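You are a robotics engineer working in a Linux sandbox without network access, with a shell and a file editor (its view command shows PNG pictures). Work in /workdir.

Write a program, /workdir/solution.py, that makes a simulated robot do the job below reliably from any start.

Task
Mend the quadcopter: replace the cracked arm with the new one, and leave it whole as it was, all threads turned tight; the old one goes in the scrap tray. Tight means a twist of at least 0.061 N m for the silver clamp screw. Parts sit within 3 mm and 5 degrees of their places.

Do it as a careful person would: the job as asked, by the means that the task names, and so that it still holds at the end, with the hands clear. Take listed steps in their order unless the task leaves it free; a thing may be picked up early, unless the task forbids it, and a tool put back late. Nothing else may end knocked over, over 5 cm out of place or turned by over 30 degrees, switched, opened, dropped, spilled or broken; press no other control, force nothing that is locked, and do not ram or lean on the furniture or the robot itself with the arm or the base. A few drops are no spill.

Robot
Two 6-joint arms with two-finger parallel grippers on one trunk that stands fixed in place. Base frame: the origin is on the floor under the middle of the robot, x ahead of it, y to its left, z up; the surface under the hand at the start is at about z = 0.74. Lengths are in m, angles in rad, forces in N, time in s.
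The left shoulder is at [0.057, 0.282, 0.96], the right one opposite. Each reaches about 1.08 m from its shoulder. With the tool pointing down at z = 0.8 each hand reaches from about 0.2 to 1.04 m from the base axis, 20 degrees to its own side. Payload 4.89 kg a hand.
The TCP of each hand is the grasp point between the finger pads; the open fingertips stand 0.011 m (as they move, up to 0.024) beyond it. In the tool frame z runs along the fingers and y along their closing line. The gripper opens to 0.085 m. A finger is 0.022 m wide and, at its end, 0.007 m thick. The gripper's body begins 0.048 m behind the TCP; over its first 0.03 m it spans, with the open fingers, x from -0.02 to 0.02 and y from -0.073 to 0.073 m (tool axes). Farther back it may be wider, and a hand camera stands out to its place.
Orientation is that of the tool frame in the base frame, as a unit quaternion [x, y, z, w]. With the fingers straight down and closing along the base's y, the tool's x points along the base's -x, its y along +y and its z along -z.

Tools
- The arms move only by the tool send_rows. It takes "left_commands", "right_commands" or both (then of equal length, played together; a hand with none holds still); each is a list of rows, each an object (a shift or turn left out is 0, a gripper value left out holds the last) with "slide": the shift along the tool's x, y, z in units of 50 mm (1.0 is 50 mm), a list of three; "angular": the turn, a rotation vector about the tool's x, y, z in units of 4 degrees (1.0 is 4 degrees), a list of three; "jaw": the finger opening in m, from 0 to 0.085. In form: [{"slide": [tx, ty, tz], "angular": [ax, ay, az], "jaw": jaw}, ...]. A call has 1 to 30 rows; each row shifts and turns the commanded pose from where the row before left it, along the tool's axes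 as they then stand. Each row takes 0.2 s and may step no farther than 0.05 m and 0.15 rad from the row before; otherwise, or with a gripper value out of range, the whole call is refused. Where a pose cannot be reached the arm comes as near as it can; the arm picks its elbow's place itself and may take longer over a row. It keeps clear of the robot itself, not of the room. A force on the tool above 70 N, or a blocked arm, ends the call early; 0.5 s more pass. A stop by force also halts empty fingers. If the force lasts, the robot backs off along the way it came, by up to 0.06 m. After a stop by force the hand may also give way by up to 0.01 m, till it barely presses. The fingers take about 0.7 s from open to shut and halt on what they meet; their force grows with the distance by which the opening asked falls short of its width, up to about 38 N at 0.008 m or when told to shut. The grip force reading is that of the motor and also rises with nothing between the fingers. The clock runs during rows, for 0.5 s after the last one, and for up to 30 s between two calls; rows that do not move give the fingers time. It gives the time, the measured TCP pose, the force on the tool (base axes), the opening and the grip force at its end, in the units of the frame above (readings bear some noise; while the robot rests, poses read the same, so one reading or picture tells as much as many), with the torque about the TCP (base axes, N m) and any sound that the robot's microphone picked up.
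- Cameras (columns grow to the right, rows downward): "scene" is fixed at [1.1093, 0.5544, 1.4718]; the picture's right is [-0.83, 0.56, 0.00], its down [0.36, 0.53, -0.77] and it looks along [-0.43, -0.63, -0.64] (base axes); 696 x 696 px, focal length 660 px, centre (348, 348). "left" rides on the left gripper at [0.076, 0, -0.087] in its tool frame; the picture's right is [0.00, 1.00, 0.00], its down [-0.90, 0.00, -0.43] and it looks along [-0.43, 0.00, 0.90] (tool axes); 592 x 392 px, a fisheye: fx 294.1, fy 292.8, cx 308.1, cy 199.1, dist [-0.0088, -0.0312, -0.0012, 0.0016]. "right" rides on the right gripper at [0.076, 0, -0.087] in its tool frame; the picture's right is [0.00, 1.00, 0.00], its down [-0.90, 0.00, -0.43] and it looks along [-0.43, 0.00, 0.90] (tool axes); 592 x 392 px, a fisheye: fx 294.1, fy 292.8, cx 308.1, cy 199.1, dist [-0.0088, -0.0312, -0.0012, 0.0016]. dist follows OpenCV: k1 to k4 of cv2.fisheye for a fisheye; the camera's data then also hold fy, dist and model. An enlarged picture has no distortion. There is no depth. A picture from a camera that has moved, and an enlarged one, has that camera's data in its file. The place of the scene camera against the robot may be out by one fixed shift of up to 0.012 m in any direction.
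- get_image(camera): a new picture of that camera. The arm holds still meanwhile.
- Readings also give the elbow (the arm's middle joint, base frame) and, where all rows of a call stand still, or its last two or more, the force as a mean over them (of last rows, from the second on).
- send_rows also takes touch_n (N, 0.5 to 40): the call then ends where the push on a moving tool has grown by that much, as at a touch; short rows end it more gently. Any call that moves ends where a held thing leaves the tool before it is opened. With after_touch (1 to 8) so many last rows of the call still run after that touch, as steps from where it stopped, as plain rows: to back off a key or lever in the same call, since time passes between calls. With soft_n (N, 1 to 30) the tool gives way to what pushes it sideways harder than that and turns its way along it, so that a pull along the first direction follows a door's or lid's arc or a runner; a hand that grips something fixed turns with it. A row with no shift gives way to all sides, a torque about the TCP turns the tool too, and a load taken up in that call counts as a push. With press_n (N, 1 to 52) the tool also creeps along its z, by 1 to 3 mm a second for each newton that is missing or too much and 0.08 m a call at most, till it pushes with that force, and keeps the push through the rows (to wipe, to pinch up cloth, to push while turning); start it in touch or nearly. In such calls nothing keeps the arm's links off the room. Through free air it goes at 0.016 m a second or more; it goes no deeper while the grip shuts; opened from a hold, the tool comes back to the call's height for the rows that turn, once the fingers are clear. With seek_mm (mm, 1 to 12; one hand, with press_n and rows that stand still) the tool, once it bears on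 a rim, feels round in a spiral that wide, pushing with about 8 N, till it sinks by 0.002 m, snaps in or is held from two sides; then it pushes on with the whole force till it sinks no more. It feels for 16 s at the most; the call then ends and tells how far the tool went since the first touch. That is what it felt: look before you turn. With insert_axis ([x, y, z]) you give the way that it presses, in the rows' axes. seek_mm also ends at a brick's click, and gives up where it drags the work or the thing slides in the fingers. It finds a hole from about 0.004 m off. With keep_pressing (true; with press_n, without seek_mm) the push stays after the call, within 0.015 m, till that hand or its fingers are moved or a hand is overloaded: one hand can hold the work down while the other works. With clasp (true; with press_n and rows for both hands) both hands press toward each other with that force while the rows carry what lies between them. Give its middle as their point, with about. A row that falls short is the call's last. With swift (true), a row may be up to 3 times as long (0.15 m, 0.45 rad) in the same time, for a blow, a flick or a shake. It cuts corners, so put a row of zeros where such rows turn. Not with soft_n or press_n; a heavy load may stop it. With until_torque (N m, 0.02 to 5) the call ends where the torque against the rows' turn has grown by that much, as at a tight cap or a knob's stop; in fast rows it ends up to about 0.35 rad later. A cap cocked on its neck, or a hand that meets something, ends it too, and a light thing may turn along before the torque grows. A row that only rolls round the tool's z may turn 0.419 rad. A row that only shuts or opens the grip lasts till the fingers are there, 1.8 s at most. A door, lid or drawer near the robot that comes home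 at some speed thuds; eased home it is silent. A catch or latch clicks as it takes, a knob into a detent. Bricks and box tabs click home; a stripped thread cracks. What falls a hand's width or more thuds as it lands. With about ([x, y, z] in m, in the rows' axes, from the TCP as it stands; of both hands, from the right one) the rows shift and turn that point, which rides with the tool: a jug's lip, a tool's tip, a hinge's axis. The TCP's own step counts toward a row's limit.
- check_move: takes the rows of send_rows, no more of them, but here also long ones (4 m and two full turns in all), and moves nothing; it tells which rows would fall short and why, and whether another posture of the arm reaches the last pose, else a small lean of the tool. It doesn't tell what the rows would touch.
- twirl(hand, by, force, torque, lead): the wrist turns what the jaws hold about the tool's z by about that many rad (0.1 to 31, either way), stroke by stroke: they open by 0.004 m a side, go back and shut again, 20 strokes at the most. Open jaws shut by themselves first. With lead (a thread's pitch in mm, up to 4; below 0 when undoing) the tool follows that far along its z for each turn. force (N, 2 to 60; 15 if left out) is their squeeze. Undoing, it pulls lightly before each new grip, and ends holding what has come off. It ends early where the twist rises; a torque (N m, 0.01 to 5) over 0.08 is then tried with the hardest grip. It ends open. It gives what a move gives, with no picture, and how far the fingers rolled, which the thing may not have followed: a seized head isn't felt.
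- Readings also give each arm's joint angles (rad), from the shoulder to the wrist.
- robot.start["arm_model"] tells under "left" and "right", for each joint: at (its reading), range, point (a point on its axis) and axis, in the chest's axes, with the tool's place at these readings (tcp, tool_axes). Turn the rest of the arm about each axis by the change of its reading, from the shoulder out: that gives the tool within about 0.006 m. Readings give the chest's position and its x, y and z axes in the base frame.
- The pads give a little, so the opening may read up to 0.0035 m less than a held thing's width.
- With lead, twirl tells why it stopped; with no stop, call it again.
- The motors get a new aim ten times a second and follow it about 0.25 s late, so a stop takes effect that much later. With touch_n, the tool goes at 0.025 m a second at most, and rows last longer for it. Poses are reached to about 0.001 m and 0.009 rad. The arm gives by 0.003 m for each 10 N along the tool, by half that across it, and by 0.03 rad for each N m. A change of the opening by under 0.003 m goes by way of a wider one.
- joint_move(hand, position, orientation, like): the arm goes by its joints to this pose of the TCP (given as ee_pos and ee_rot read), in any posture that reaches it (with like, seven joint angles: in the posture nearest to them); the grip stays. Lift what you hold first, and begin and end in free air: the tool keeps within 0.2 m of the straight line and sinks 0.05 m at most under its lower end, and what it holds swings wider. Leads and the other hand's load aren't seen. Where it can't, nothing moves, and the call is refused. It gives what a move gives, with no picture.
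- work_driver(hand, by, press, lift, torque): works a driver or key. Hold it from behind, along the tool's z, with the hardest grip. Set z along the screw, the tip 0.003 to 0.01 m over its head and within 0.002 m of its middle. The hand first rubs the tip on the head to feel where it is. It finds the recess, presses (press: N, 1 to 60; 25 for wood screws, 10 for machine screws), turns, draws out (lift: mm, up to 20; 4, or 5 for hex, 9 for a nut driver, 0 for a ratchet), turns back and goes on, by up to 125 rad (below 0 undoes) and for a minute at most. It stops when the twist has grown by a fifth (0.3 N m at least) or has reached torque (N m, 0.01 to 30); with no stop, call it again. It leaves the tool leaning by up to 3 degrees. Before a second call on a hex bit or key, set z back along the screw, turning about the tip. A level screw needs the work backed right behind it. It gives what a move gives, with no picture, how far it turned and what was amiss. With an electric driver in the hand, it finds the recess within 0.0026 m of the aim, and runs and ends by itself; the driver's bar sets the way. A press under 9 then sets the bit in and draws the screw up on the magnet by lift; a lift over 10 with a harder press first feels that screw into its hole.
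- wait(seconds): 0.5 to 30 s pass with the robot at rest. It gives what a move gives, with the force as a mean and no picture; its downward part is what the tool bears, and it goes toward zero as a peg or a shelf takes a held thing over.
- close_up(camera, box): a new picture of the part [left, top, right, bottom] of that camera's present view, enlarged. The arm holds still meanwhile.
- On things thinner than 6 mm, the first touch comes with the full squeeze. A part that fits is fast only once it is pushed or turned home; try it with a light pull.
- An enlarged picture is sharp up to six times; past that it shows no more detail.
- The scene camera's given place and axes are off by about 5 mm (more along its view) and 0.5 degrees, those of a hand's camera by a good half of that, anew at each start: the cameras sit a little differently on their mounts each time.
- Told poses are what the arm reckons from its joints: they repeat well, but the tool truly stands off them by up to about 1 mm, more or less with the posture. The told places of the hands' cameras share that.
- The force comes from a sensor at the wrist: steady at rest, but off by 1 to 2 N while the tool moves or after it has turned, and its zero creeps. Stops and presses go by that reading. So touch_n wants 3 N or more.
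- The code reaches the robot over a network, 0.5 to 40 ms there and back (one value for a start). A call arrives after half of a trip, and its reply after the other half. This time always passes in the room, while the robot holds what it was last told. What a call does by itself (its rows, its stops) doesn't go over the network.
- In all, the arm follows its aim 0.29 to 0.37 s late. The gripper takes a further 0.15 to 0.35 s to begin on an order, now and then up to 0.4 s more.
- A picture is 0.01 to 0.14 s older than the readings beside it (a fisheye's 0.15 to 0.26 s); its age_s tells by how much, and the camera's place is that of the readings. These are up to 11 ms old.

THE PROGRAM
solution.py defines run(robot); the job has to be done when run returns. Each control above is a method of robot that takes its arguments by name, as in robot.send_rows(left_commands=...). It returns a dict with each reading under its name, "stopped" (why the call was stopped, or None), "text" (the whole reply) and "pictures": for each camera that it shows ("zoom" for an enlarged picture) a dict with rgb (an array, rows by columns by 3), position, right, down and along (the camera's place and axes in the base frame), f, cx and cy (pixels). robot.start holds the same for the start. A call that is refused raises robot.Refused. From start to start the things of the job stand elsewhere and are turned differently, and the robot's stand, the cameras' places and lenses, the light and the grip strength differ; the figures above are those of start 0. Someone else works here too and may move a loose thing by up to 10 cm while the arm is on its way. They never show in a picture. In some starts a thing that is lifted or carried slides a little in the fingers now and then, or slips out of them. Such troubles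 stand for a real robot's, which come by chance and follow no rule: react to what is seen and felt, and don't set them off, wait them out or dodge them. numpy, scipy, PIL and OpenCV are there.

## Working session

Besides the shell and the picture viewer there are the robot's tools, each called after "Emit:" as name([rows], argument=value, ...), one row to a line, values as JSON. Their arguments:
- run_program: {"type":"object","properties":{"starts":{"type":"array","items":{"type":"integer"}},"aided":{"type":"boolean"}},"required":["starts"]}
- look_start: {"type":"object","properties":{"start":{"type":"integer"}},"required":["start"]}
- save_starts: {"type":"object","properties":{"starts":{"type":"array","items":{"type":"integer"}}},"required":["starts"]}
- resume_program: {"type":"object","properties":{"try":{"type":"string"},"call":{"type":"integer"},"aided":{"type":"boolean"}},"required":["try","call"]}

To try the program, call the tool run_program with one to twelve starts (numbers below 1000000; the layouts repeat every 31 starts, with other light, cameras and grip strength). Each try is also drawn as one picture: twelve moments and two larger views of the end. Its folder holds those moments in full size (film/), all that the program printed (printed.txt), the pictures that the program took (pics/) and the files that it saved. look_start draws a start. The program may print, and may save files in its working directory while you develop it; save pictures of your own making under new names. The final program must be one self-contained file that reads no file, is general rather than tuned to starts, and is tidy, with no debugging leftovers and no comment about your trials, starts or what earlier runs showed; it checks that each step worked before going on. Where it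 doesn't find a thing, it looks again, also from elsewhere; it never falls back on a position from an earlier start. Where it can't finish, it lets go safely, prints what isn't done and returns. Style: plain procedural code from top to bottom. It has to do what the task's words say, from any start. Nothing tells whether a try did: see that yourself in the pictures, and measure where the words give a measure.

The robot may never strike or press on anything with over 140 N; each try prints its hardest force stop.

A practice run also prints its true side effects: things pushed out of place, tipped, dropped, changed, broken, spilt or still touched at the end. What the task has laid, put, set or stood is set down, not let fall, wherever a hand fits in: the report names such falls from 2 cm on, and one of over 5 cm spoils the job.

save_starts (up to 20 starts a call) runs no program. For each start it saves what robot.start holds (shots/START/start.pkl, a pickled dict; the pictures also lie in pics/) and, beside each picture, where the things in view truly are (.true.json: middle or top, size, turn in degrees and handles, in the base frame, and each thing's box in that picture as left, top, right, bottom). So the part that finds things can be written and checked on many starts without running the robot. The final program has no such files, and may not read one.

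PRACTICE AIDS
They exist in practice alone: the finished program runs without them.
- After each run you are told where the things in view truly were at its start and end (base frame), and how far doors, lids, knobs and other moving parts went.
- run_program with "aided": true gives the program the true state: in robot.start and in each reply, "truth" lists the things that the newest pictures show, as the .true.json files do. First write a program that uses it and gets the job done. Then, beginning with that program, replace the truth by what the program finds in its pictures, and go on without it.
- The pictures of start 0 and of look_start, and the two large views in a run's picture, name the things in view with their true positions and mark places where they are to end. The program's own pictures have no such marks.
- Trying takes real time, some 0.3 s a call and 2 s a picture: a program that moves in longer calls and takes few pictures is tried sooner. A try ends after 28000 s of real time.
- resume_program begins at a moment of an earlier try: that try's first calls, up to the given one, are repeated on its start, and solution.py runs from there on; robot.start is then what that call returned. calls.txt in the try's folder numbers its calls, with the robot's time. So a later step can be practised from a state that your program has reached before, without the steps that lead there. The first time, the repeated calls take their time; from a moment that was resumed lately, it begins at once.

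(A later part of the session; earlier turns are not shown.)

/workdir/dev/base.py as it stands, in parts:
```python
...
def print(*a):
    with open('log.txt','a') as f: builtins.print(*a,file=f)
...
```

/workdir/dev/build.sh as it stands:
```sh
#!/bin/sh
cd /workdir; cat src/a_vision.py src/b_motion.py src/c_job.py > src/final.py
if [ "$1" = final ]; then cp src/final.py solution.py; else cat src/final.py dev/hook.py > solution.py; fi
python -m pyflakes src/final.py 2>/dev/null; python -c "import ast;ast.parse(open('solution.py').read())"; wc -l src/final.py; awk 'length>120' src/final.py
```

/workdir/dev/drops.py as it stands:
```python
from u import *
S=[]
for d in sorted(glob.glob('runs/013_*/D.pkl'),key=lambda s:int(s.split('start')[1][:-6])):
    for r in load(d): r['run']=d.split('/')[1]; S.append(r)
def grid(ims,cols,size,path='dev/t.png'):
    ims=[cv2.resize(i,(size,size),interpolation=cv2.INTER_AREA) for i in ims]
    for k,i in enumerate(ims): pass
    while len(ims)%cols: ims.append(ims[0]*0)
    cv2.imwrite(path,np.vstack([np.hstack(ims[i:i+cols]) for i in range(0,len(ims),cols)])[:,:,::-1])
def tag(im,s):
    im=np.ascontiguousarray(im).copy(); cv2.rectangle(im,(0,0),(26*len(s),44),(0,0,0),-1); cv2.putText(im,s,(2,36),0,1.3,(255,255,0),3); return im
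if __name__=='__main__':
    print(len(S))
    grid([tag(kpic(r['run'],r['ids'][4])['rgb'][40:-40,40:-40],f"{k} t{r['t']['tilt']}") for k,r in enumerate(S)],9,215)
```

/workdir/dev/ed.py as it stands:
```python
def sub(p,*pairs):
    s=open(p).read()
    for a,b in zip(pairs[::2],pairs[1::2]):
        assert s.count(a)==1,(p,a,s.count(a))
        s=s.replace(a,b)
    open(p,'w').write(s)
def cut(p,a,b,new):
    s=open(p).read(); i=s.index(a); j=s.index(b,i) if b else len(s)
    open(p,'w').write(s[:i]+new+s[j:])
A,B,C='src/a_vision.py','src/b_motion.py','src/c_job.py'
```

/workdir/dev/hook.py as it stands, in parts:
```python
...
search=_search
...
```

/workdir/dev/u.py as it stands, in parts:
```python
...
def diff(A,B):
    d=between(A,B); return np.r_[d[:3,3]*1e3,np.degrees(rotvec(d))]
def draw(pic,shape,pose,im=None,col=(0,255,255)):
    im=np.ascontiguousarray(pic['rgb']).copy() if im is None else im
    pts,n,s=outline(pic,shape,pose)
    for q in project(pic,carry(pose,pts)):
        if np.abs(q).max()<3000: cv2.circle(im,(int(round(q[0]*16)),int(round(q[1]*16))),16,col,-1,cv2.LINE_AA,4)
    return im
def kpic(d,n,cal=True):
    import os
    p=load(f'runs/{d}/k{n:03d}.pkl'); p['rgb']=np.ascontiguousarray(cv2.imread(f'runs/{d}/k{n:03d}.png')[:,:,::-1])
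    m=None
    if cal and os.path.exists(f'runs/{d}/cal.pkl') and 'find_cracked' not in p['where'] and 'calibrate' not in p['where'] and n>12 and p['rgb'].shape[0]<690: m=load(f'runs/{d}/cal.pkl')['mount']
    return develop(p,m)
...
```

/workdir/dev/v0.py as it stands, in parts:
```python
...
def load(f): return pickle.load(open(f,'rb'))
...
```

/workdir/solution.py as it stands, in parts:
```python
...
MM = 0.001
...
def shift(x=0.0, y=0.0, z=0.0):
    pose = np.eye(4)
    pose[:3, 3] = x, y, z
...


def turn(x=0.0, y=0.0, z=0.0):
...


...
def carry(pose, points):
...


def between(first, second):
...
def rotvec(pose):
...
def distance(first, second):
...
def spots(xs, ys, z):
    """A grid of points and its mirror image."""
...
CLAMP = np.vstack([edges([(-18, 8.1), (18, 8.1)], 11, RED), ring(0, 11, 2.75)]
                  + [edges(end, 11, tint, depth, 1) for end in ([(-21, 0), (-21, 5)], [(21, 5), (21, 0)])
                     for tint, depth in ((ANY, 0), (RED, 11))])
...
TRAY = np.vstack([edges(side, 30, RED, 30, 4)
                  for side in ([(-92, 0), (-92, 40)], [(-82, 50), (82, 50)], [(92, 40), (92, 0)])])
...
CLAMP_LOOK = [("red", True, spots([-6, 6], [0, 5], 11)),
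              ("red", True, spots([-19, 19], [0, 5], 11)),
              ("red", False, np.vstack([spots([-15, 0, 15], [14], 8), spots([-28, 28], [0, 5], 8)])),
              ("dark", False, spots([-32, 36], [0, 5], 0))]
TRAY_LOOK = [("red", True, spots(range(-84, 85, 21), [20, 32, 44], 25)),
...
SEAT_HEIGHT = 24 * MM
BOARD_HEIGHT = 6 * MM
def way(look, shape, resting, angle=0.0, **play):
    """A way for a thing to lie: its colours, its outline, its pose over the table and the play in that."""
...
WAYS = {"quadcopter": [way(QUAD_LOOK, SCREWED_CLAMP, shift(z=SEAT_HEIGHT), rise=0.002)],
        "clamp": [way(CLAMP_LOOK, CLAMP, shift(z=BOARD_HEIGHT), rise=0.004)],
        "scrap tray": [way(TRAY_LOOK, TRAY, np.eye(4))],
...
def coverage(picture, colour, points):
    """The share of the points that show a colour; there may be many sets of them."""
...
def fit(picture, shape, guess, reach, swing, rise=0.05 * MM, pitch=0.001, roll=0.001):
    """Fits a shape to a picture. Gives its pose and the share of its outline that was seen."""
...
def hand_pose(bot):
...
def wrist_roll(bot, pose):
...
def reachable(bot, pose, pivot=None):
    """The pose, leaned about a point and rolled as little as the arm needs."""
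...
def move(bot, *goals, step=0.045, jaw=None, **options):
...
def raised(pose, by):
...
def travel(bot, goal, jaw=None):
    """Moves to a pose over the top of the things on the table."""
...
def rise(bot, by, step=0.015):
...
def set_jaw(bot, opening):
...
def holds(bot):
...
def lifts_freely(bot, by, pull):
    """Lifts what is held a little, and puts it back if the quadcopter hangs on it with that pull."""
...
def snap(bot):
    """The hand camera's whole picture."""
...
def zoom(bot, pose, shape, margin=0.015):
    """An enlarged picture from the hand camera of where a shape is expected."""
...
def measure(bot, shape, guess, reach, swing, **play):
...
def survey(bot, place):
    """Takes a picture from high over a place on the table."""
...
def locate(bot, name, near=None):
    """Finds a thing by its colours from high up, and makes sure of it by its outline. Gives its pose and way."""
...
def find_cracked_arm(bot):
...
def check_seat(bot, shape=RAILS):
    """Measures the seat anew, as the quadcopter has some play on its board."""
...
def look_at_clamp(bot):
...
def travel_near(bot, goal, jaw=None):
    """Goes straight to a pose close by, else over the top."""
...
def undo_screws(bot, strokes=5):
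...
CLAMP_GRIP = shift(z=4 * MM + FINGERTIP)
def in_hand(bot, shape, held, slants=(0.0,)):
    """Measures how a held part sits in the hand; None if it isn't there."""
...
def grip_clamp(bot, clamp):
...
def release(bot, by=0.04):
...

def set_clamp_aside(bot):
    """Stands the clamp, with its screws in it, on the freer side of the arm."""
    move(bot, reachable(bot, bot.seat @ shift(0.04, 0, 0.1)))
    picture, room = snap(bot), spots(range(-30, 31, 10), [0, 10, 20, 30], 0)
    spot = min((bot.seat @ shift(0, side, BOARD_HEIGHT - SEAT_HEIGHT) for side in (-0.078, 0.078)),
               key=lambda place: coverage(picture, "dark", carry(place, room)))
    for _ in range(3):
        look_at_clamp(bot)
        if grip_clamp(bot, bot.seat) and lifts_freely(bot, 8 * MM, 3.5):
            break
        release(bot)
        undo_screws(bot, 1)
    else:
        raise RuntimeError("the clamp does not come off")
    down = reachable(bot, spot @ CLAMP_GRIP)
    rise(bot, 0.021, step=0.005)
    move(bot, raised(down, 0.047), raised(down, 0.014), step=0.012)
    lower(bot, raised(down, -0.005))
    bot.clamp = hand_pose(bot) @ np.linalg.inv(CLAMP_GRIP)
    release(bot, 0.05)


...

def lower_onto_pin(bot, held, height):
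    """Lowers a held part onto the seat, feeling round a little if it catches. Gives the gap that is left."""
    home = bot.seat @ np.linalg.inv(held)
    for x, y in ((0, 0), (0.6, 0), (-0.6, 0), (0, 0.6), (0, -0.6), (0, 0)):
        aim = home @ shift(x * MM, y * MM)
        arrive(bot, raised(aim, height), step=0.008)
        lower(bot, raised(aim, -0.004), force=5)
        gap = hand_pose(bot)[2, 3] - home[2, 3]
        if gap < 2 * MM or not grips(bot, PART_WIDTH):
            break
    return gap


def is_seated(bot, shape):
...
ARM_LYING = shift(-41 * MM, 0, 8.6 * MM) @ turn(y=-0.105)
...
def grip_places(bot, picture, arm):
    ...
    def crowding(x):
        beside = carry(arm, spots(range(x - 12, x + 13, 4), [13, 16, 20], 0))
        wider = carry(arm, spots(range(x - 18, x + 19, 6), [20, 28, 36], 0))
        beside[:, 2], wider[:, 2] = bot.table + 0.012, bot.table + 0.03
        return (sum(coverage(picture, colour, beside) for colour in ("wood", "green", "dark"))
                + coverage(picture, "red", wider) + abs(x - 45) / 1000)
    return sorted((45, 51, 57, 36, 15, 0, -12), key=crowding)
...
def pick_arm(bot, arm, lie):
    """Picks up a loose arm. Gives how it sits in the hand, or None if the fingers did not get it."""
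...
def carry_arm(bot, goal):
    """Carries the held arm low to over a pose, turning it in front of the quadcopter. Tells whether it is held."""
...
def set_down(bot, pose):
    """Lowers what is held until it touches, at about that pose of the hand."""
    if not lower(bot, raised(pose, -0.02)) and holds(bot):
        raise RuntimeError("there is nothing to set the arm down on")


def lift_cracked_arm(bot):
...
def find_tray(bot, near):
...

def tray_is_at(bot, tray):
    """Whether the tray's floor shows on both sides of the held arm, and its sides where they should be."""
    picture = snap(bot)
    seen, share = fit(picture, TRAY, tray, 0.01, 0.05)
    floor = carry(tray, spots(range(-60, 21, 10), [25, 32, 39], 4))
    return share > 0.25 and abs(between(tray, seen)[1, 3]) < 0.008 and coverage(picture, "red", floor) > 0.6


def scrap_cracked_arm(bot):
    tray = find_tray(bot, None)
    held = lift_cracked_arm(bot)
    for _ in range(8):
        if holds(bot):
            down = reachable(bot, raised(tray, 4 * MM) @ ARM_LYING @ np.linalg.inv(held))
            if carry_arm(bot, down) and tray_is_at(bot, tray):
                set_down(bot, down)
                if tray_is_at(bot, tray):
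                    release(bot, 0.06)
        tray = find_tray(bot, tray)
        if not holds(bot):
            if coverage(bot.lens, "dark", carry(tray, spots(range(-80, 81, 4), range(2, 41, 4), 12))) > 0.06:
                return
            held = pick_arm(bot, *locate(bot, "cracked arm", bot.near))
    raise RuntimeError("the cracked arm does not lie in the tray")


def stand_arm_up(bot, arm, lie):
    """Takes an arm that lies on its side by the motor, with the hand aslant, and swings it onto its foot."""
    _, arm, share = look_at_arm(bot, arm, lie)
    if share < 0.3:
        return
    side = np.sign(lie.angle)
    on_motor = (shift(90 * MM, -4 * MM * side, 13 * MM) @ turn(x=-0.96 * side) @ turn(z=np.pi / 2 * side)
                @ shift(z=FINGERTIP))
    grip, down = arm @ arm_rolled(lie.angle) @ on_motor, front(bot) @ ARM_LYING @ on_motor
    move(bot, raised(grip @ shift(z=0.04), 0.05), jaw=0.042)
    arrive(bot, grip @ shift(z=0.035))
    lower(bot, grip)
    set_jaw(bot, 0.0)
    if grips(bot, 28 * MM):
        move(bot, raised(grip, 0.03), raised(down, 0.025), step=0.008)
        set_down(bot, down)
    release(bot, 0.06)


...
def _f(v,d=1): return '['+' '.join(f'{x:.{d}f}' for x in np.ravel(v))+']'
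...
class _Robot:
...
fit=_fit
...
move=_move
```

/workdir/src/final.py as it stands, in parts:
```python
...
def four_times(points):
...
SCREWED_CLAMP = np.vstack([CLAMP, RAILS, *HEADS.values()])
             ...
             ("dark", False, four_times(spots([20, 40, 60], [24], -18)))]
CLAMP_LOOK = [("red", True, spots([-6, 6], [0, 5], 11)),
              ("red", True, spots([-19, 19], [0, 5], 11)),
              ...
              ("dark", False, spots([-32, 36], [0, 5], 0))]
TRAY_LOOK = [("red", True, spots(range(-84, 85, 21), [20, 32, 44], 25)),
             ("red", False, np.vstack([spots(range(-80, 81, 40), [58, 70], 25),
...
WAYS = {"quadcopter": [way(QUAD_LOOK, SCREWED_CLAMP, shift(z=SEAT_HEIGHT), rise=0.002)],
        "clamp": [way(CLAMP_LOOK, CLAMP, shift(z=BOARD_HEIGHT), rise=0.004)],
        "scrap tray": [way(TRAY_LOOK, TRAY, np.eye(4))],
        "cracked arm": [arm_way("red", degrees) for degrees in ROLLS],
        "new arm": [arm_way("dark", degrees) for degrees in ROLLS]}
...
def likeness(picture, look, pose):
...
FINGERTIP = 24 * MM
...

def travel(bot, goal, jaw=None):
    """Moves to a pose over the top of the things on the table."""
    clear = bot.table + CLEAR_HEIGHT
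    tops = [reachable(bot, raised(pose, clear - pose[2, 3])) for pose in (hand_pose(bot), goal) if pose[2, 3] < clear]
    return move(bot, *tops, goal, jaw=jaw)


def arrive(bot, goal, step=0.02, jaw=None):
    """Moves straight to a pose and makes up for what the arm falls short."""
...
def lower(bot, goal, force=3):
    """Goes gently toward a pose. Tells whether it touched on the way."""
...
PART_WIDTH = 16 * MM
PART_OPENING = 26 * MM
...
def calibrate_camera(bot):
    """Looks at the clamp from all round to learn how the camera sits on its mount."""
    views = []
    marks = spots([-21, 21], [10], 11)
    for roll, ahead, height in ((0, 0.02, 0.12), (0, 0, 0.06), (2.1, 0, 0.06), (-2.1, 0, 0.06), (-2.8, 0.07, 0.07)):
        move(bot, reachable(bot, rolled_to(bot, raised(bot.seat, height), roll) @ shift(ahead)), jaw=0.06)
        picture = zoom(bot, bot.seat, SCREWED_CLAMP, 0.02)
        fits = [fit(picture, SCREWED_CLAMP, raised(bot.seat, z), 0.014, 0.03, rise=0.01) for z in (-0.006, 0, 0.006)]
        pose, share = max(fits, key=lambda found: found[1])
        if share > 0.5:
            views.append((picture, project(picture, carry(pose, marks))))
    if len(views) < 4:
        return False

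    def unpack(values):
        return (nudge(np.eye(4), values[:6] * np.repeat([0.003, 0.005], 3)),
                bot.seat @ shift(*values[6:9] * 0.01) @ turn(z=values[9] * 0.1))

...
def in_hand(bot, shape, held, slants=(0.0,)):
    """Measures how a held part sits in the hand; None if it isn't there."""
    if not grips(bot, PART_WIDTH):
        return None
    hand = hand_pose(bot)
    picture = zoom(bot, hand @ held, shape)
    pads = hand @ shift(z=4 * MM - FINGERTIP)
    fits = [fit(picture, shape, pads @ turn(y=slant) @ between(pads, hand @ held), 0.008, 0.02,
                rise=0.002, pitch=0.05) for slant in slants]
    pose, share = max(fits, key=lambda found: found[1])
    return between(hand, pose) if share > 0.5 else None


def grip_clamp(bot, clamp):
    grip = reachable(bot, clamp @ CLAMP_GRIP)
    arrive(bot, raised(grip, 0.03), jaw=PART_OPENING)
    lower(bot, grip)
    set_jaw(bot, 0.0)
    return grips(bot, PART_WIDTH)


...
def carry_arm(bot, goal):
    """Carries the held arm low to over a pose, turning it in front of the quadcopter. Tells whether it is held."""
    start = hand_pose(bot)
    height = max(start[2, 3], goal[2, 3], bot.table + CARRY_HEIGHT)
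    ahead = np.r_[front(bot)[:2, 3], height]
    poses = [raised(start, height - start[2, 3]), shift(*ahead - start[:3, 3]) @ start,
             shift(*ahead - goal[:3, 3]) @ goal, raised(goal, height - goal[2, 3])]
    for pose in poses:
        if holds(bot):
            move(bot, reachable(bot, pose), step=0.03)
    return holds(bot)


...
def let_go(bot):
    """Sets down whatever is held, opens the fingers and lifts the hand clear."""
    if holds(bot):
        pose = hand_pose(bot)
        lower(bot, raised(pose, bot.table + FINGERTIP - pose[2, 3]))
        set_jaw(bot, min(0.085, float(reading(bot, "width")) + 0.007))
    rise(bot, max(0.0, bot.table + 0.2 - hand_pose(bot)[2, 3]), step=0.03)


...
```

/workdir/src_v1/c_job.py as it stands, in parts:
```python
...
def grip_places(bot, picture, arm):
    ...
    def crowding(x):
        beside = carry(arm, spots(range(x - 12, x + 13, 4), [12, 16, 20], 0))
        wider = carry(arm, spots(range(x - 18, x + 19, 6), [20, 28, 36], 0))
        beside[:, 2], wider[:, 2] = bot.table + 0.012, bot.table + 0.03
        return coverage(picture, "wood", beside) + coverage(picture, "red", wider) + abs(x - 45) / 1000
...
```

```bash
cd /workdir; python - <<'E'
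import sys; sys.path.insert(0,'dev')
from ed import *
sub(C,'''        beside = carry(arm, spots(range(x - 12, x + 13, 4), [13, 16, 20], 0))''','''        beside = carry(arm, spots(range(x - 12, x + 13, 4), [12, 16, 20], 0))''',
'''        return (sum(coverage(picture, colour, beside) for colour in ("wood", "green", "dark"))
                + coverage(picture, "red", wider) + abs(x - 45) / 1000)''','''        return (coverage(picture, "wood", beside) + coverage(picture, "green", beside)
                + coverage(picture, "red", wider) + abs(x - 45) / 1000 + 0.2 * (x < 36))''')
cut(C,'def tray_is_at','def stand_arm_up','''def tray_is_at(bot, tray):
    """Whether the tray's rim shows where it should be, as far as the hand does not hide it."""
    behind = between(tray, hand_pose(bot))[0, 3] - TRAY[:, 0]
    seen, share = fit(snap(bot), TRAY[(behind > 0) & (behind < 0.065)], tray, 0.012, 0.05)
    return share > 0.4 and abs(between(tray, seen)[1, 3]) < 0.01


def lay_in_tray(bot, tray, held):
    """Lays the held arm in the tray, and looks again for the tray if it seems to have been moved."""
    for high in (0.012, 0.04, 0.04, 0.04):
        down = reachable(bot, raised(tray, 4 * MM) @ ARM_LYING @ np.linalg.inv(held))
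        if carry_arm(bot, down) and tray_is_at(bot, tray):
            set_down(bot, down)
            if hand_pose(bot)[2, 3] - down[2, 3] < high and tray_is_at(bot, tray):
                release(bot, 0.06)
        tray = find_tray(bot, tray)
        if not holds(bot):
            return tray
    raise RuntimeError("the tray is not under the hand")


def scrap_cracked_arm(bot):
    tray = find_tray(bot, None)
    held = lift_cracked_arm(bot)
    for _ in range(10):
        tray = lay_in_tray(bot, tray, held) if holds(bot) else find_tray(bot, tray)
        arm, lie = locate(bot, "cracked arm", bot.near)
        if np.all(np.abs(carry(between(tray, arm), spots([-20, 90], [0], 0))[:, :2]) < [0.09, 0.045]):
            return
        held = pick_arm(bot, arm, lie)
    raise RuntimeError("the cracked arm does not lie in the tray")


''')
cut(C,'def set_clamp_aside','def lower_onto_pin','''def carry_clamp(bot, place):
    """Carries the clamp to over a place, just high enough for its screws. Tells whether it is still held."""
    start, goal = hand_pose(bot), reachable(bot, place @ CLAMP_GRIP)
    height = (raised(bot.seat, 0.025) @ CLAMP_GRIP)[2, 3]
    for pose, step in ((start, 0.006), (goal, 0.012)):
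        if holds(bot):
            move(bot, raised(pose, height - pose[2, 3]), step=step)
    bot.near = hand_pose(bot)
    return holds(bot)


def put_clamp_down(bot, place):
    if carry_clamp(bot, place):
        set_down(bot, reachable(bot, place @ CLAMP_GRIP))
    release(bot)


def find_clamp(bot, clamp):
    """Measures the clamp where it should be, else looks for it. Keeps its ends the same way round."""
    for _ in range(3):
        travel_near(bot, reachable(bot, clamp @ shift(0.03, 0, 0.08)))
        seen, share = measure(bot, CLAMP, clamp, 0.008, 0.2, rise=0.002)
        if share > 0.5:
            return seen
        seen, _ = locate(bot, "clamp", bot.near)
        clamp = max(seen, seen @ turn(z=np.pi),
                    key=lambda pose: between(bot.seat, pose)[0, 0] - 2 * (abs(wrist_roll(bot, pose)) > 3.08))
    raise RuntimeError("the clamp does not stand upright")


def set_clamp_aside(bot):
    """Stands the clamp, with its screws in it, on the freer side of the arm."""
    move(bot, reachable(bot, bot.seat @ shift(0.04, 0, 0.1)))
    picture, room = snap(bot), spots(range(-30, 31, 10), [0, 10, 20, 30], 0)
    spot = min((bot.seat @ shift(0, side, BOARD_HEIGHT - SEAT_HEIGHT) for side in (-0.07, 0.07)),
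               key=lambda place: coverage(picture, "dark", carry(place, room)))
    look_at_clamp(bot)
    bot.clamp = bot.seat
    for _ in range(5):
        if not grip_clamp(bot, bot.clamp):
            release(bot)
        elif lifts_freely(bot, 8 * MM, 3.5):
            put_clamp_down(bot, spot)
            bot.clamp = spot
        else:
            release(bot)
            undo_screws(bot, 1)
        bot.clamp = find_clamp(bot, bot.clamp)
        if distance(bot.clamp, bot.seat) > 0.045:
            return
    raise RuntimeError("the clamp does not come off")


def put_clamp_back(bot):
    for _ in range(6):
        bot.clamp = find_clamp(bot, bot.clamp)
        if grip_clamp(bot, bot.clamp) and carry_clamp(bot, bot.seat):
            held = in_hand(bot, CLAMP, np.linalg.inv(CLAMP_GRIP))
            if held is None:
                put_clamp_down(bot, bot.clamp)
                continue
            lower_onto_pin(bot, held, 0.016)
            bot.clamp = bot.seat
        release(bot)
        travel_near(bot, reachable(bot, bot.seat @ shift(0.03, 0, 0.065)))
        check_seat(bot)
        if is_seated(bot, CLAMP):
            return
    raise RuntimeError("the clamp does not sit on the arm")


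''')
sub(C,'there is nothing to set the arm down on','there is nothing to set the part down on')
sub(A,'''        "clamp": [way(CLAMP_LOOK, CLAMP, shift(z=BOARD_HEIGHT), rise=0.004)],''','''        "clamp": [way(CLAMP_LOOK, CLAMP, shift(z=z), rise=0.004) for z in (BOARD_HEIGHT, SEAT_HEIGHT)],''',
'''spots([-28, 28], [0, 5], 8)])),
              ("dark", False, spots([-32, 36], [0, 5], 0))]''','''spots([-28, 28], [0, 5], 8)]))]''')
E
cat > dev/exp4.py <<'E'

def _exp(robot):
    bot = SimpleNamespace(robot=robot, now=robot.start, hand="left", mount=np.eye(4), table=0.74, seat=None, near=None)
    rng=np.random.default_rng(int(abs(robot.start['left_ee_pos'][0])*1e5)); U=rng.uniform
    find_cracked_arm(bot); undo_screws(bot); look_at_clamp(bot); clamp=bot.seat; D=[]
    for v in (U(0.03,0.07),0,U(0.03,0.07),0,U(0.025,0.07),0,U(0.002,0.022),U(0.002,0.022),U(0.002,0.022)):
        if not grip_clamp(bot,clamp): print('no grip'); break
        carry_clamp(bot,bot.seat@shift(0,-v)); set_jaw(bot,0.026); rise(bot,0.03)
        p=survey(bot,bot.seat[:3,3]); t=[t for t in p['truth'] if t['name']=='red arm clamp'][0]; sc=[t for t in p['truth'] if 'screw' in t['name']]
        T=shift(*t['centre'])@turn(z=np.radians(t['yaw']))
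        print(f"v{v*1e3:.0f}",_f(between(bot.seat,T)[:3,3]*1e3,0),round(np.degrees(rotvec(between(bot.seat,T))[2])),'t',t['tilt'],[(round(1e3*np.linalg.norm(np.subtract(s['centre'],t['centre']))),s['tilt']) for s in sc],end='; ')
        ids=[p['id'],zoom(bot,T,CLAMP,0.035)['id']]
        T=max(T,T@turn(z=np.pi),key=lambda pose: between(bot.seat, pose)[0, 0] - 2 * (abs(wrist_roll(bot, pose)) > 3.08))
        travel(bot,reachable(bot,T@shift(0.03,0,0.08))); ids.append(zoom(bot,T,CLAMP,0.02)['id'])
        D.append(dict(ids=ids,t=t,sc=sc,seat=bot.seat,table=bot.table,v=v)); _pk.dump(D,open('D.pkl','wb'))
        if t['tilt']>25: break
        clamp=find_clamp(bot,T@shift(z=-0.0055))
def run(robot):
    try: _exp(_Robot(robot))
    except RuntimeError as e: print(e)
E
dev/build.sh; cat dev/exp4.py >> solution.py; grep -n "range" start0/*.json start0/*.txt 2>/dev/null | head -3; python - <<'E'
import pickle,glob
s=pickle.load(open(sorted(glob.glob('/workdir/shots/*/start.pkl'))[0],'rb')); print([j['range'] for j in s['arm_model']['left']['joints']] if 'joints' in s['arm_model']['left'] else s['arm_model']['left'].keys())
E
```

```text
1088 src/final.py
dict_keys(['at', 'range', 'point', 'axis', 'slides', 'tcp', 'tool_axes'])
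```

Emit:
run_program(starts=[23,24,25,26,27,28,29,30], aided=true)

```text
start 23: the program ran to its end; ended at 232 s after 113 calls; force stops 0; side effects: ra bolt1 is still touched; picture: runs/015_start23/film.png
truly, at the start (base frame, m): new arm middle [0.635, -0.044, 0.761], turned -82.0 degrees; red arm clamp middle [0.859, 0.09, 0.769], turned 180.0 degrees; silver clamp screw middle [0.872, 0.09, 0.766], turned -135.0 degrees; silver clamp screw middle [0.846, 0.09, 0.766], turned -135.0 degrees; cracked arm middle [0.818, 0.09, 0.772], turned 180.0 degrees; scrap tray top [0.774, -0.173, 0.744], turned -120.0 degrees; scrap tray middle [0.774, -0.173, 0.755], turned -120.0 degrees; yellow hex driver middle [1.081, 0.227, 0.815], turned -135.0 degrees; long-range quadcopter middle [0.928, 0.09, 0.778], turned -135.0 degrees
truly, at the end (base frame, m): new arm middle [0.635, -0.044, 0.761], turned -82.0 degrees; red arm clamp middle [0.861, 0.119, 0.751], turned -173.0 degrees; silver clamp screw middle [0.874, 0.121, 0.759], turned 47.0 degrees; silver clamp screw middle [0.849, 0.117, 0.76], turned 18.0 degrees; cracked arm middle [0.819, 0.091, 0.772], turned 179.0 degrees; scrap tray top [0.774, -0.173, 0.744], turned -120.0 degrees; long-range quadcopter middle [0.929, 0.09, 0.778], turned -135.0 degrees; yellow hex driver middle [1.081, 0.227, 0.815], turned -135.0 degrees; scrap tray middle [0.774, -0.173, 0.755], turned -120.0 degrees; leaflet middle [1.109, -0.116, 0.873], turned -136.0 degrees
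v60 [-1 -61 -13] 3 t 0 [(14, 0), (16, 12)]; v0 [-0 -1 6] -1 t 0 [(14, 0), (12, 0)]; v30 [-1 -30 -13] 7 t 0 [(16, 0), (15, 8)]; no grip

start 24: the program ran to its end; ended at 179 s after 79 calls; force stops 0; side effects: none; picture: runs/015_start24/film.png
truly, at the start (base frame, m): new arm middle [0.67, -0.133, 0.761], turned 43.0 degrees; red arm clamp middle [0.824, 0.054, 0.769], turned 180.0 degrees; silver clamp screw middle [0.837, 0.054, 0.766], turned -135.0 degrees; silver clamp screw middle [0.811, 0.054, 0.766], turned -135.0 degrees; cracked arm middle [0.783, 0.054, 0.772], turned 180.0 degrees; scrap tray top [0.765, -0.205, 0.744], turned -134.0 degrees; scrap tray middle [0.765, -0.205, 0.755], turned -134.0 degrees
truly, at the end (base frame, m): new arm middle [0.67, -0.133, 0.761], turned 43.0 degrees; red arm clamp middle [0.823, 0.084, 0.751], turned -177.0 degrees; silver clamp screw middle [0.838, 0.085, 0.76], turned 63.0 degrees; silver clamp screw middle [0.809, 0.084, 0.76], turned 57.0 degrees; cracked arm middle [0.783, 0.053, 0.772], turned -179.0 degrees; scrap tray top [0.765, -0.205, 0.744], turned -134.0 degrees; long-range quadcopter middle [0.893, 0.054, 0.778], turned -134.0 degrees; yellow hex driver middle [1.045, 0.192, 0.815], turned -135.0 degrees; scrap tray middle [0.765, -0.205, 0.755], turned -134.0 degrees; leaflet middle [1.051, -0.171, 0.873], turned -137.0 degrees
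v31 [0 -30 -12] 2 t 0 [(16, 0), (15, 0)]; no grip

start 25: the program ran to its end; ended at 187 s after 83 calls; force stops 0; side effects: ra bolt0 is still touched; ra bolt1 is still touched; picture: runs/015_start25/film.png
truly, at the start (base frame, m): new arm middle [0.621, -0.086, 0.766], turned 164.0 degrees; red arm clamp middle [0.789, 0.019, 0.769], turned 180.0 degrees; silver clamp screw middle [0.802, 0.019, 0.766], turned -135.0 degrees; silver clamp screw middle [0.776, 0.019, 0.766], turned -135.0 degrees; cracked arm middle [0.748, 0.019, 0.772], turned 180.0 degrees; scrap tray top [0.694, -0.225, 0.744], turned -143.0 degrees; scrap tray middle [0.694, -0.225, 0.755], turned -143.0 degrees; yellow hex driver middle [1.01, 0.157, 0.815], turned -135.0 degrees; long-range quadcopter middle [0.858, 0.019, 0.778], turned -135.0 degrees
truly, at the end (base frame, m): new arm middle [0.621, -0.086, 0.766], turned 164.0 degrees; red arm clamp middle [0.787, 0.05, 0.751], turned -177.0 degrees; silver clamp screw middle [0.799, 0.051, 0.76], turned 39.0 degrees; silver clamp screw middle [0.775, 0.049, 0.76], turned 37.0 degrees; cracked arm middle [0.748, 0.018, 0.772], turned -179.0 degrees; scrap tray top [0.694, -0.225, 0.744], turned -143.0 degrees; long-range quadcopter middle [0.858, 0.019, 0.778], turned -134.0 degrees; yellow hex driver middle [1.01, 0.157, 0.815], turned -135.0 degrees; scrap tray middle [0.694, -0.225, 0.755], turned -143.0 degrees; leaflet middle [0.967, -0.269, 0.873], turned -135.0 degrees
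v32 [1 -32 -13] 2 t 0 [(15, 9), (14, 0)]; no grip

start 26: the program ran to its end; ended at 330 s after 170 calls; force stops 0; side effects: none; picture: runs/015_start26/film.png
truly, at the start (base frame, m): new arm middle [0.78, 0.005, 0.766], turned -63.0 degrees; red arm clamp middle [0.895, 0.125, 0.769], turned 180.0 degrees; silver clamp screw middle [0.908, 0.125, 0.766], turned -135.0 degrees; silver clamp screw middle [0.882, 0.125, 0.766], turned -135.0 degrees; cracked arm middle [0.854, 0.125, 0.772], turned 180.0 degrees; scrap tray top [0.844, -0.123, 0.744], turned -135.0 degrees; scrap tray middle [0.844, -0.123, 0.755], turned -135.0 degrees
truly, at the end (base frame, m): new arm middle [0.78, 0.005, 0.766], turned -63.0 degrees; red arm clamp middle [0.899, 0.142, 0.754], turned 179.0 degrees; silver clamp screw middle [0.912, 0.155, 0.752], turned -82.0 degrees; silver clamp screw middle [0.887, 0.156, 0.752], turned -158.0 degrees; cracked arm middle [0.852, 0.126, 0.779], turned 179.0 degrees; scrap tray top [0.844, -0.123, 0.744], turned -135.0 degrees; long-range quadcopter middle [0.963, 0.125, 0.783], turned -136.0 degrees; yellow hex driver middle [1.116, 0.263, 0.815], turned -135.0 degrees; scrap tray middle [0.844, -0.123, 0.755], turned -135.0 degrees; leaflet middle [1.15, -0.059, 0.873], turned -133.0 degrees
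v70 [1 -69 -13] 0 t 0 [(16, 0), (14, 0)]; v0 [-0 -0 6] 0 t 0 [(12, 0), (14, 0)]; v68 [0 -67 -13] 10 t 0 [(17, 12), (14, 12)]; v0 [1 -1 6] -1 t 0 [(13, 0), (13, 0)]; v57 [1 -57 -13] 3 t 0 [(16, 0), (14, 0)]; v0 [2 -0 6] 1 t 0 [(14, 0), (12, 0)]; v8 [-3 -17 -10] -1 t 90 [(18, 99), (19, 98)];

start 27: the program ran to its end; ended at 342 s after 186 calls; force stops 0; side effects: none; picture: runs/015_start27/film.png
truly, at the start (base frame, m): new arm middle [0.736, -0.011, 0.766], turned -177.0 degrees; red arm clamp middle [0.895, 0.125, 0.769], turned 180.0 degrees; cracked arm middle [0.854, 0.125, 0.772], turned 180.0 degrees; scrap tray top [0.818, -0.162, 0.744], turned -135.0 degrees; scrap tray middle [0.818, -0.162, 0.755], turned -135.0 degrees
truly, at the end (base frame, m): new arm middle [0.736, -0.011, 0.766], turned -177.0 degrees; red arm clamp middle [0.895, 0.131, 0.775], turned 179.0 degrees; silver clamp screw middle [0.908, 0.13, 0.772], turned 33.0 degrees; silver clamp screw middle [0.882, 0.131, 0.772], turned 69.0 degrees; cracked arm middle [0.854, 0.125, 0.772], turned -180.0 degrees; scrap tray top [0.818, -0.162, 0.744], turned -135.0 degrees; long-range quadcopter middle [0.964, 0.125, 0.778], turned -135.0 degrees; yellow hex driver middle [1.116, 0.263, 0.815], turned -135.0 degrees; leaflet middle [1.16, -0.043, 0.873], turned -134.0 degrees; scrap tray middle [0.818, -0.162, 0.755], turned -135.0 degrees
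v46 [-1 -46 -13] 1 t 0 [(15, 12), (15, 0)]; v0 [1 0 6] 0 t 0 [(13, 0), (13, 0)]; v66 [1 -67 -13] 0 t 0 [(16, 0), (14, 0)]; v0 [1 0 6] 0 t 0 [(13, 0), (13, 0)]; v43 [1 -44 -13] -4 t 0 [(15, 12), (14, 0)]; v0 [1 0 6] 0 t 0 [(12, 0), (14, 0)]; v3 [1 -6 11] -1 t 23 [(13, 28), (13, 29)]; the clamp does not stand upright

start 28: the program ran to its end; ended at 186 s after 81 calls; force stops 0; side effects: none; picture: runs/015_start28/film.png
truly, at the start (base frame, m): new arm middle [0.703, 0.002, 0.761], turned -1.0 degrees; red arm clamp middle [0.859, 0.09, 0.769], turned 180.0 degrees; silver clamp screw middle [0.872, 0.09, 0.766], turned -135.0 degrees; silver clamp screw middle [0.846, 0.09, 0.766], turned -135.0 degrees; cracked arm middle [0.818, 0.09, 0.772], turned 180.0 degrees; scrap tray top [0.796, -0.154, 0.744], turned -142.0 degrees; scrap tray middle [0.796, -0.154, 0.755], turned -142.0 degrees
truly, at the end (base frame, m): new arm middle [0.703, 0.002, 0.761], turned -1.0 degrees; red arm clamp middle [0.859, 0.12, 0.751], turned -177.0 degrees; silver clamp screw middle [0.873, 0.121, 0.76], turned 56.0 degrees; silver clamp screw middle [0.844, 0.119, 0.76], turned 59.0 degrees; cracked arm middle [0.818, 0.089, 0.772], turned -180.0 degrees; scrap tray top [0.796, -0.154, 0.744], turned -142.0 degrees; long-range quadcopter middle [0.928, 0.09, 0.778], turned -135.0 degrees; yellow hex driver middle [1.081, 0.227, 0.815], turned -135.0 degrees; scrap tray middle [0.796, -0.154, 0.755], turned -142.0 degrees; leaflet middle [1.064, -0.14, 0.873], turned -134.0 degrees
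v30 [0 -30 -13] 2 t 0 [(15, 0), (15, 0)]; no grip

start 29: the program ran to its end; ended at 295 s after 148 calls; force stops 0; side effects: none; picture: runs/015_start29/film.png
truly, at the start (base frame, m): new arm middle [0.57, -0.118, 0.761], turned -7.0 degrees; red arm clamp middle [0.789, 0.019, 0.769], turned -180.0 degrees; silver clamp screw middle [0.802, 0.019, 0.766], turned -135.0 degrees; silver clamp screw middle [0.776, 0.019, 0.766], turned -135.0 degrees; cracked arm middle [0.748, 0.019, 0.772], turned -180.0 degrees; scrap tray top [0.731, -0.22, 0.744], turned -132.0 degrees; scrap tray middle [0.731, -0.22, 0.755], turned -132.0 degrees; long-range quadcopter middle [0.858, 0.019, 0.778], turned -135.0 degrees; yellow hex driver middle [1.01, 0.157, 0.815], turned -135.0 degrees
truly, at the end (base frame, m): new arm middle [0.57, -0.118, 0.761], turned -7.0 degrees; red arm clamp middle [0.789, 0.051, 0.751], turned 179.0 degrees; silver clamp screw middle [0.804, 0.051, 0.76], turned 59.0 degrees; silver clamp screw middle [0.775, 0.052, 0.76], turned 36.0 degrees; cracked arm middle [0.748, 0.018, 0.772], turned -179.0 degrees; scrap tray top [0.731, -0.22, 0.744], turned -132.0 degrees; long-range quadcopter middle [0.858, 0.019, 0.778], turned -135.0 degrees; yellow hex driver middle [1.01, 0.157, 0.815], turned -135.0 degrees; scrap tray middle [0.731, -0.22, 0.755], turned -132.0 degrees; leaflet middle [1.041, -0.177, 0.873], turned -133.0 degrees
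v70 [1 -70 -13] -3 t 0 [(15, 0), (16, 12)]; v0 [-0 1 6] 0 t 0 [(13, 0), (13, 0)]; v43 [3 -50 -13] 7 t 0 [(17, 13), (18, 11)]; v0 [-0 1 8] -2 t 17 [(14, 29), (13, 28)]; v29 [0 -29 -13] -2 t 0 [(16, 0), (14, 0)]; no grip

start 30: the program ran to its end; ended at 332 s after 169 calls; force stops 0; side effects: none; picture: runs/015_start30/film.png
truly, at the start (base frame, m): new arm middle [0.685, -0.014, 0.761], turned 71.0 degrees; red arm clamp middle [0.859, 0.09, 0.769], turned 180.0 degrees; silver clamp screw middle [0.872, 0.09, 0.766], turned -135.0 degrees; silver clamp screw middle [0.846, 0.09, 0.766], turned -135.0 degrees; cracked arm middle [0.818, 0.09, 0.772], turned 180.0 degrees; scrap tray top [0.757, -0.17, 0.744], turned -128.0 degrees; scrap tray middle [0.757, -0.17, 0.755], turned -128.0 degrees
truly, at the end (base frame, m): new arm middle [0.685, -0.014, 0.761], turned 71.0 degrees; red arm clamp middle [0.862, 0.12, 0.754], turned 172.0 degrees; silver clamp screw middle [0.875, 0.12, 0.754], turned -17.0 degrees; silver clamp screw middle [0.849, 0.124, 0.754], turned -37.0 degrees; cracked arm middle [0.817, 0.089, 0.778], turned 179.0 degrees; scrap tray top [0.757, -0.17, 0.744], turned -128.0 degrees; long-range quadcopter middle [0.928, 0.089, 0.783], turned -135.0 degrees; yellow hex driver middle [1.081, 0.227, 0.815], turned -135.0 degrees; scrap tray middle [0.757, -0.17, 0.755], turned -128.0 degrees; leaflet middle [1.093, -0.134, 0.873], turned -136.0 degrees
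v66 [-0 -65 -13] 0 t 0 [(14, 0), (15, 0)]; v0 [0 -0 6] 0 t 0 [(13, 0), (13, 0)]; v60 [1 -61 -13] 1 t 0 [(15, 8), (14, 0)]; v0 [0 -0 17] 1 t 7 [(12, 7), (13, 3)]; v48 [-2 -49 -13] 0 t 0 [(17, 11), (16, 13)]; v0 [0 -0 17] 0 t 7 [(12, 7), (13, 3)]; v14 [-3 -31 -10] -8 t 90 [(13, 102), (14, 101)];
```

```bash
cd /workdir; cat > dev/t_cl.py <<'E'
from u import *
from drops import grid,tag
S=[]
for d in sorted(glob.glob('runs/015_*/D.pkl')):
    for r in load(d): r['run']=d.split('/')[1]; S.append(r)
if __name__=='__main__':
  ims=[]
  for k,r in enumerate(S):
    t=r['t']; T=shift(*t['centre'])@turn(z=np.radians(t['yaw'])); p=[kpic(r['run'],i) for i in r['ids']]
    q=carry(r['seat'],four_times(spots(range(-50,101,15),[5],0))[22:]); R=[]
    for w in WAYS['clamp']:
        G=search(p[0],w.look,shift(z=r['table'])@w.resting,r['seat'][:3,3],0.3,{'red':q})
        if G is None: continue
        P,s=fit(p[1],w.shape,G,0.012,0.15,**w.play); R.append((s*likeness(p[0],w.look,P),s,P))
    sc,s,P=max(R,key=lambda r:r[0]); P2,s2=fit(p[2],CLAMP,P,0.008,0.2,rise=0.004,pitch=0.03,roll=0.03)
    e=lambda P:diff(T,P@shift(z=0.0055))[:3].round()
    if sc<0.4 or s2<0.6 or np.abs(e(P2)).max()>1 or t['tilt']>2:
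        print(k,r['run'],t['tilt'],f'{sc:.2f} {s:.2f}',e(P),f'{s2:.2f}',e(P2)); ims.append(tag(draw(p[2],CLAMP,P2),str(k)))
  grid(ims[:12],6,320)
E
python dev/t_cl.py
```

```text
2 015_start23 0 0.00 0.00 [109. 192.   1.] 0.00 [109. 192.   1.]
7 015_start26 0 0.37 0.75 [0. 1. 1.] 0.88 [-0.  0.  1.]
9 015_start26 0 0.00 0.00 [ 43. 221.   1.] 0.00 [ 43. 221.   1.]
11 015_start26 90 0.00 0.00 [ 32. 184.  -2.] 0.00 [ 32. 184.  -2.]
18 015_start27 23 0.59 0.60 [ -8.  -1. -27.] 0.35 [ -3.   3. -28.]
23 015_start29 17 0.58 0.65 [ 1. -2. -0.] 0.53 [ 1. -2. -1.]
28 015_start30 7 0.71 0.72 [ 0.  0. -1.] 0.55 [ 1. -0. -2.]
30 015_start30 7 0.61 0.62 [ 0. -0. -2.] 0.59 [ 0. -0.  1.]
31 015_start30 90 0.30 0.51 [ 1. -2.  0.] 0.45 [ 0. -2.  1.]
```

View /workdir/dev/t.png

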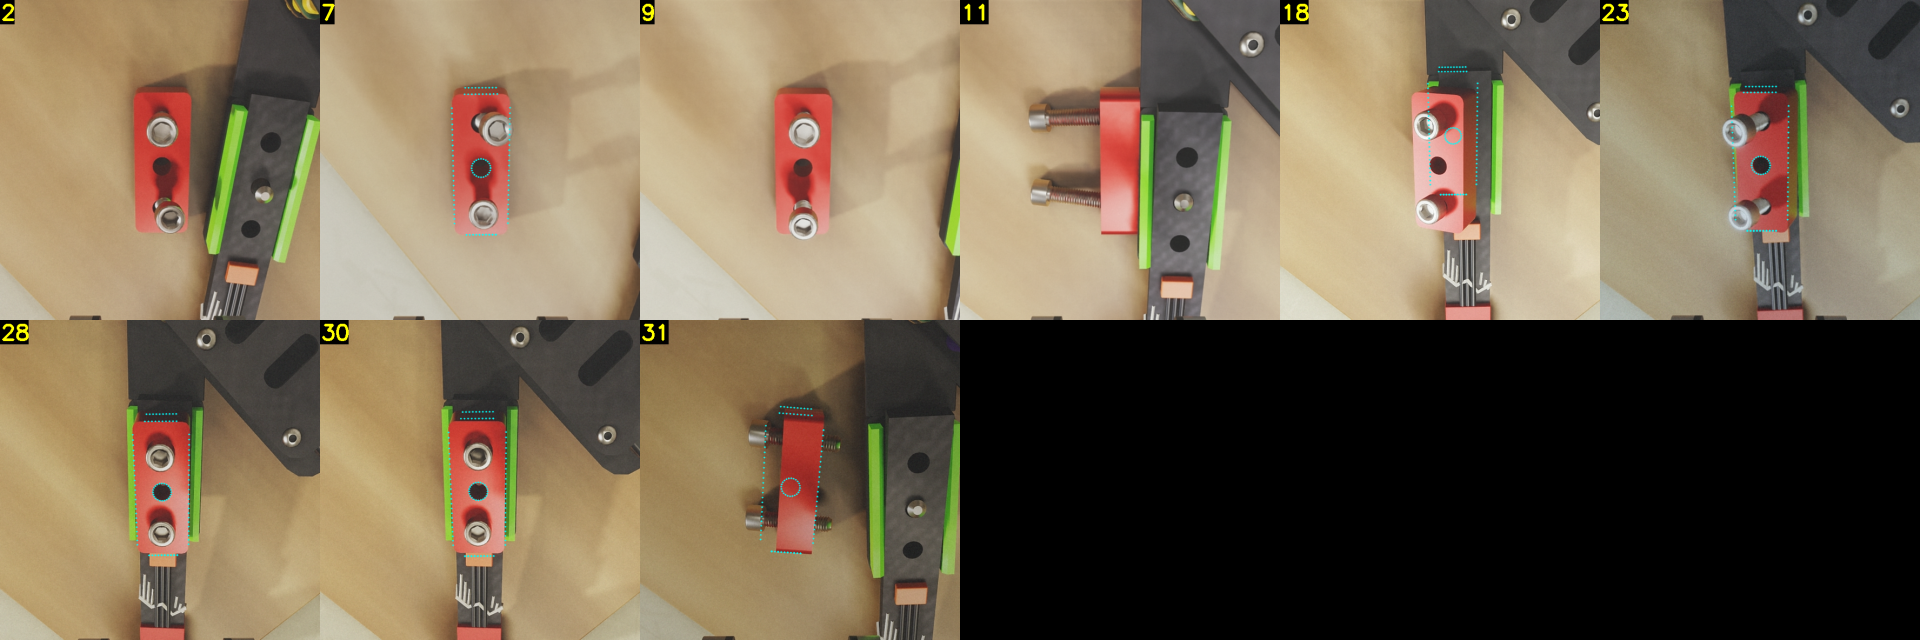

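```bash
cd /workdir; python - <<'E'
import sys; sys.path.insert(0,'dev')
from ed import *
cut(A,'CLAMP_LOOK =','TRAY_LOOK =','''CLAMP_LOOK = [("red", True, spots([-6, 0, 6], [5], 9)),
              ("red", True, spots([-18, 18], [2, 5], 9))]
CLAMP_LOOK += [("red", False, points[side::2]) for side in (0, 1) for points in (
    spots([-15, 0, 15], [15, 22], 8), carry(turn(z=np.pi / 2), spots([-5, 0, 5], [28, 35], 8)))]
''')
sub('dev/t_cl.py',"P2,s2=fit(p[2],CLAMP,P,0.008,0.2,rise=0.004,pitch=0.03,roll=0.03)","P2,s2=max((fit(p[2],CLAMP,shift(z=r['table']+z-P[2,3])@P,0.01,0.2,rise=0.003,pitch=0.02,roll=0.02) for z in (0.006,0.024,0.032)),key=lambda f:f[1])")
E
python dev/t_cl.py
```

```text
11 015_start26 90 0.18 0.48 [-0. -2.  0.] 0.48 [-0. -2.  0.]
18 015_start27 23 0.53 0.60 [ -8.  -1. -27.] 0.35 [-1. -2.  0.]
23 015_start29 17 0.49 0.62 [ -3.  -1. -19.] 0.57 [  4.  -2. -12.]
28 015_start30 7 0.68 0.73 [ 0.  0. -1.] 0.52 [ 3. -0. -6.]
30 015_start30 7 0.60 0.66 [ 0. -0. -2.] 0.54 [ 2. -0. -3.]
31 015_start30 90 0.23 0.52 [ 1. -2.  0.] 0.47 [ 3. -2. -6.]
```

```bash
cd /workdir; python - <<'E'
import sys; sys.path.insert(0,'dev')
from ed import *
open(A,'a').write('''

def best_fit(picture, shape, guesses, reach, swing, **play):
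    return max((fit(picture, shape, guess, reach, swing, **play) for guess in guesses), key=lambda found: found[1])
''')
sub(B,'''def travel(bot, goal, jaw=None):''','''def at_height(pose, height):
    return raised(pose, height - pose[2, 3])


def travel(bot, goal, jaw=None):''','raised(pose, clear - pose[2, 3])','at_height(pose, clear)')
sub(C,'''        picture = zoom(bot, bot.seat, SCREWED_CLAMP, 0.02)
        fits = [fit(picture, SCREWED_CLAMP, raised(bot.seat, z), 0.014, 0.03, rise=0.01) for z in (-0.006, 0, 0.006)]
        pose, share = max(fits, key=lambda found: found[1])
''','''        picture = zoom(bot, bot.seat, SCREWED_CLAMP, 0.02)
        guesses = [raised(bot.seat, z) for z in (-0.006, 0, 0.006)]
        pose, share = best_fit(picture, SCREWED_CLAMP, guesses, 0.014, 0.03, rise=0.01)
''','''    fits = [fit(picture, shape, pads @ turn(y=slant) @ between(pads, hand @ held), 0.008, 0.02,
                rise=0.002, pitch=0.05) for slant in slants]
    pose, share = max(fits, key=lambda found: found[1])
''','''    guesses = [pads @ turn(y=slant) @ between(pads, hand @ held) for slant in slants]
    pose, share = best_fit(picture, shape, guesses, 0.008, 0.02, rise=0.002, pitch=0.05)
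''','''    poses = [raised(start, height - start[2, 3]), shift(*ahead - start[:3, 3]) @ start,
             shift(*ahead - goal[:3, 3]) @ goal, raised(goal, height - goal[2, 3])]
''','''    poses = [at_height(start, height), shift(*ahead - start[:3, 3]) @ start,
             shift(*ahead - goal[:3, 3]) @ goal, at_height(goal, height)]
''','''        pose = hand_pose(bot)
        lower(bot, raised(pose, bot.table + FINGERTIP - pose[2, 3]))
''','''        lower(bot, at_height(hand_pose(bot), bot.table + FINGERTIP))
''','''    arrive(bot, raised(grip, 0.03), jaw=PART_OPENING)
    lower(bot, grip)
''','''    arrive(bot, raised(grip, 0.03), jaw=PART_WIDTH + 5 * MM)
    lower(bot, grip)
''')
cut(C,'def carry_clamp','def lower_onto_pin','''def carry_clamp(bot, place):
    """Carries the clamp to over a place, just high enough for its screws. Tells whether it is still held."""
    height = (raised(bot.seat, 0.025) @ CLAMP_GRIP)[2, 3]
    for pose, step in ((hand_pose(bot), 0.006), (reachable(bot, place @ CLAMP_GRIP), 0.018)):
        if holds(bot):
            move(bot, at_height(pose, height), step=step)
    bot.near = hand_pose(bot)
    return holds(bot)


def park_clamp(bot):
    if carry_clamp(bot, bot.spot):
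        set_down(bot, reachable(bot, bot.spot @ CLAMP_GRIP))
    release(bot)


def find_clamp(bot, clamp):
    """Measures the clamp where it should be, else looks for it. Keeps its ends the same way round."""
    for enough in (0.6, 0.3, 0.3):
        travel_near(bot, reachable(bot, at_height(clamp @ shift(0.03), bot.table + 0.095)))
        guesses = [at_height(clamp, bot.table + z) for z in (BOARD_HEIGHT, SEAT_HEIGHT, SEAT_HEIGHT + 0.008)]
        seen, share = best_fit(zoom(bot, clamp, CLAMP), CLAMP, guesses, 0.01, 0.2, rise=0.003)
        if share > enough:
            return seen
        seen, _ = locate(bot, "clamp", clamp)
        clamp = max(seen, seen @ turn(z=np.pi),
                    key=lambda pose: between(bot.seat, pose)[0, 0] - 2 * (abs(wrist_roll(bot, pose)) > 3.08))
    raise RuntimeError("the clamp does not stand upright")


def set_clamp_aside(bot):
    """Stands the clamp, with its screws in it, on the freer side of the arm."""
    move(bot, reachable(bot, bot.seat @ shift(0.04, 0, 0.1)))
    picture, room = snap(bot), spots(range(-30, 31, 10), [0, 10, 20, 30], 0)
    bot.spot = min((bot.seat @ shift(0, side, BOARD_HEIGHT - SEAT_HEIGHT) for side in (-0.07, 0.07)),
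                   key=lambda place: coverage(picture, "dark", carry(place, room)))
    look_at_clamp(bot)
    clamp = bot.seat
    for _ in range(5):
        if not grip_clamp(bot, clamp):
            release(bot)
        elif lifts_freely(bot, 8 * MM, 3.5):
            park_clamp(bot)
            clamp = bot.spot
        else:
            release(bot)
            undo_screws(bot, 1)
        clamp = find_clamp(bot, clamp)
        if distance(clamp, bot.seat) > 0.045:
            return
    raise RuntimeError("the clamp could not be set aside")


def put_clamp_back(bot):
    clamp = bot.spot
    for _ in range(6):
        clamp = find_clamp(bot, clamp)
        if grip_clamp(bot, clamp) and carry_clamp(bot, bot.seat):
            held = in_hand(bot, CLAMP, np.linalg.inv(CLAMP_GRIP))
            if held is None:
                park_clamp(bot)
                continue
            lower_onto_pin(bot, held, 0.016)
            clamp = bot.seat
        release(bot)
        travel_near(bot, reachable(bot, bot.seat @ shift(0.03, 0, 0.065)))
        check_seat(bot)
        if is_seated(bot, CLAMP):
            return
    raise RuntimeError("the clamp does not sit on the arm")


''')
import pickle,glob
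s=pickle.load(open(sorted(glob.glob('/workdir/shots/*/start.pkl'))[0],'rb')); print(s['arm_model']['left']['range'])
E
```

```text
[[-2.96706, 2.96706], [-1.65806, 1.95477], [0.0, 0.0], [0.03491, 2.86234], [-1.15192, 4.76475], [-2.96706, 2.96706], [-3.05433, 3.05433]]
```

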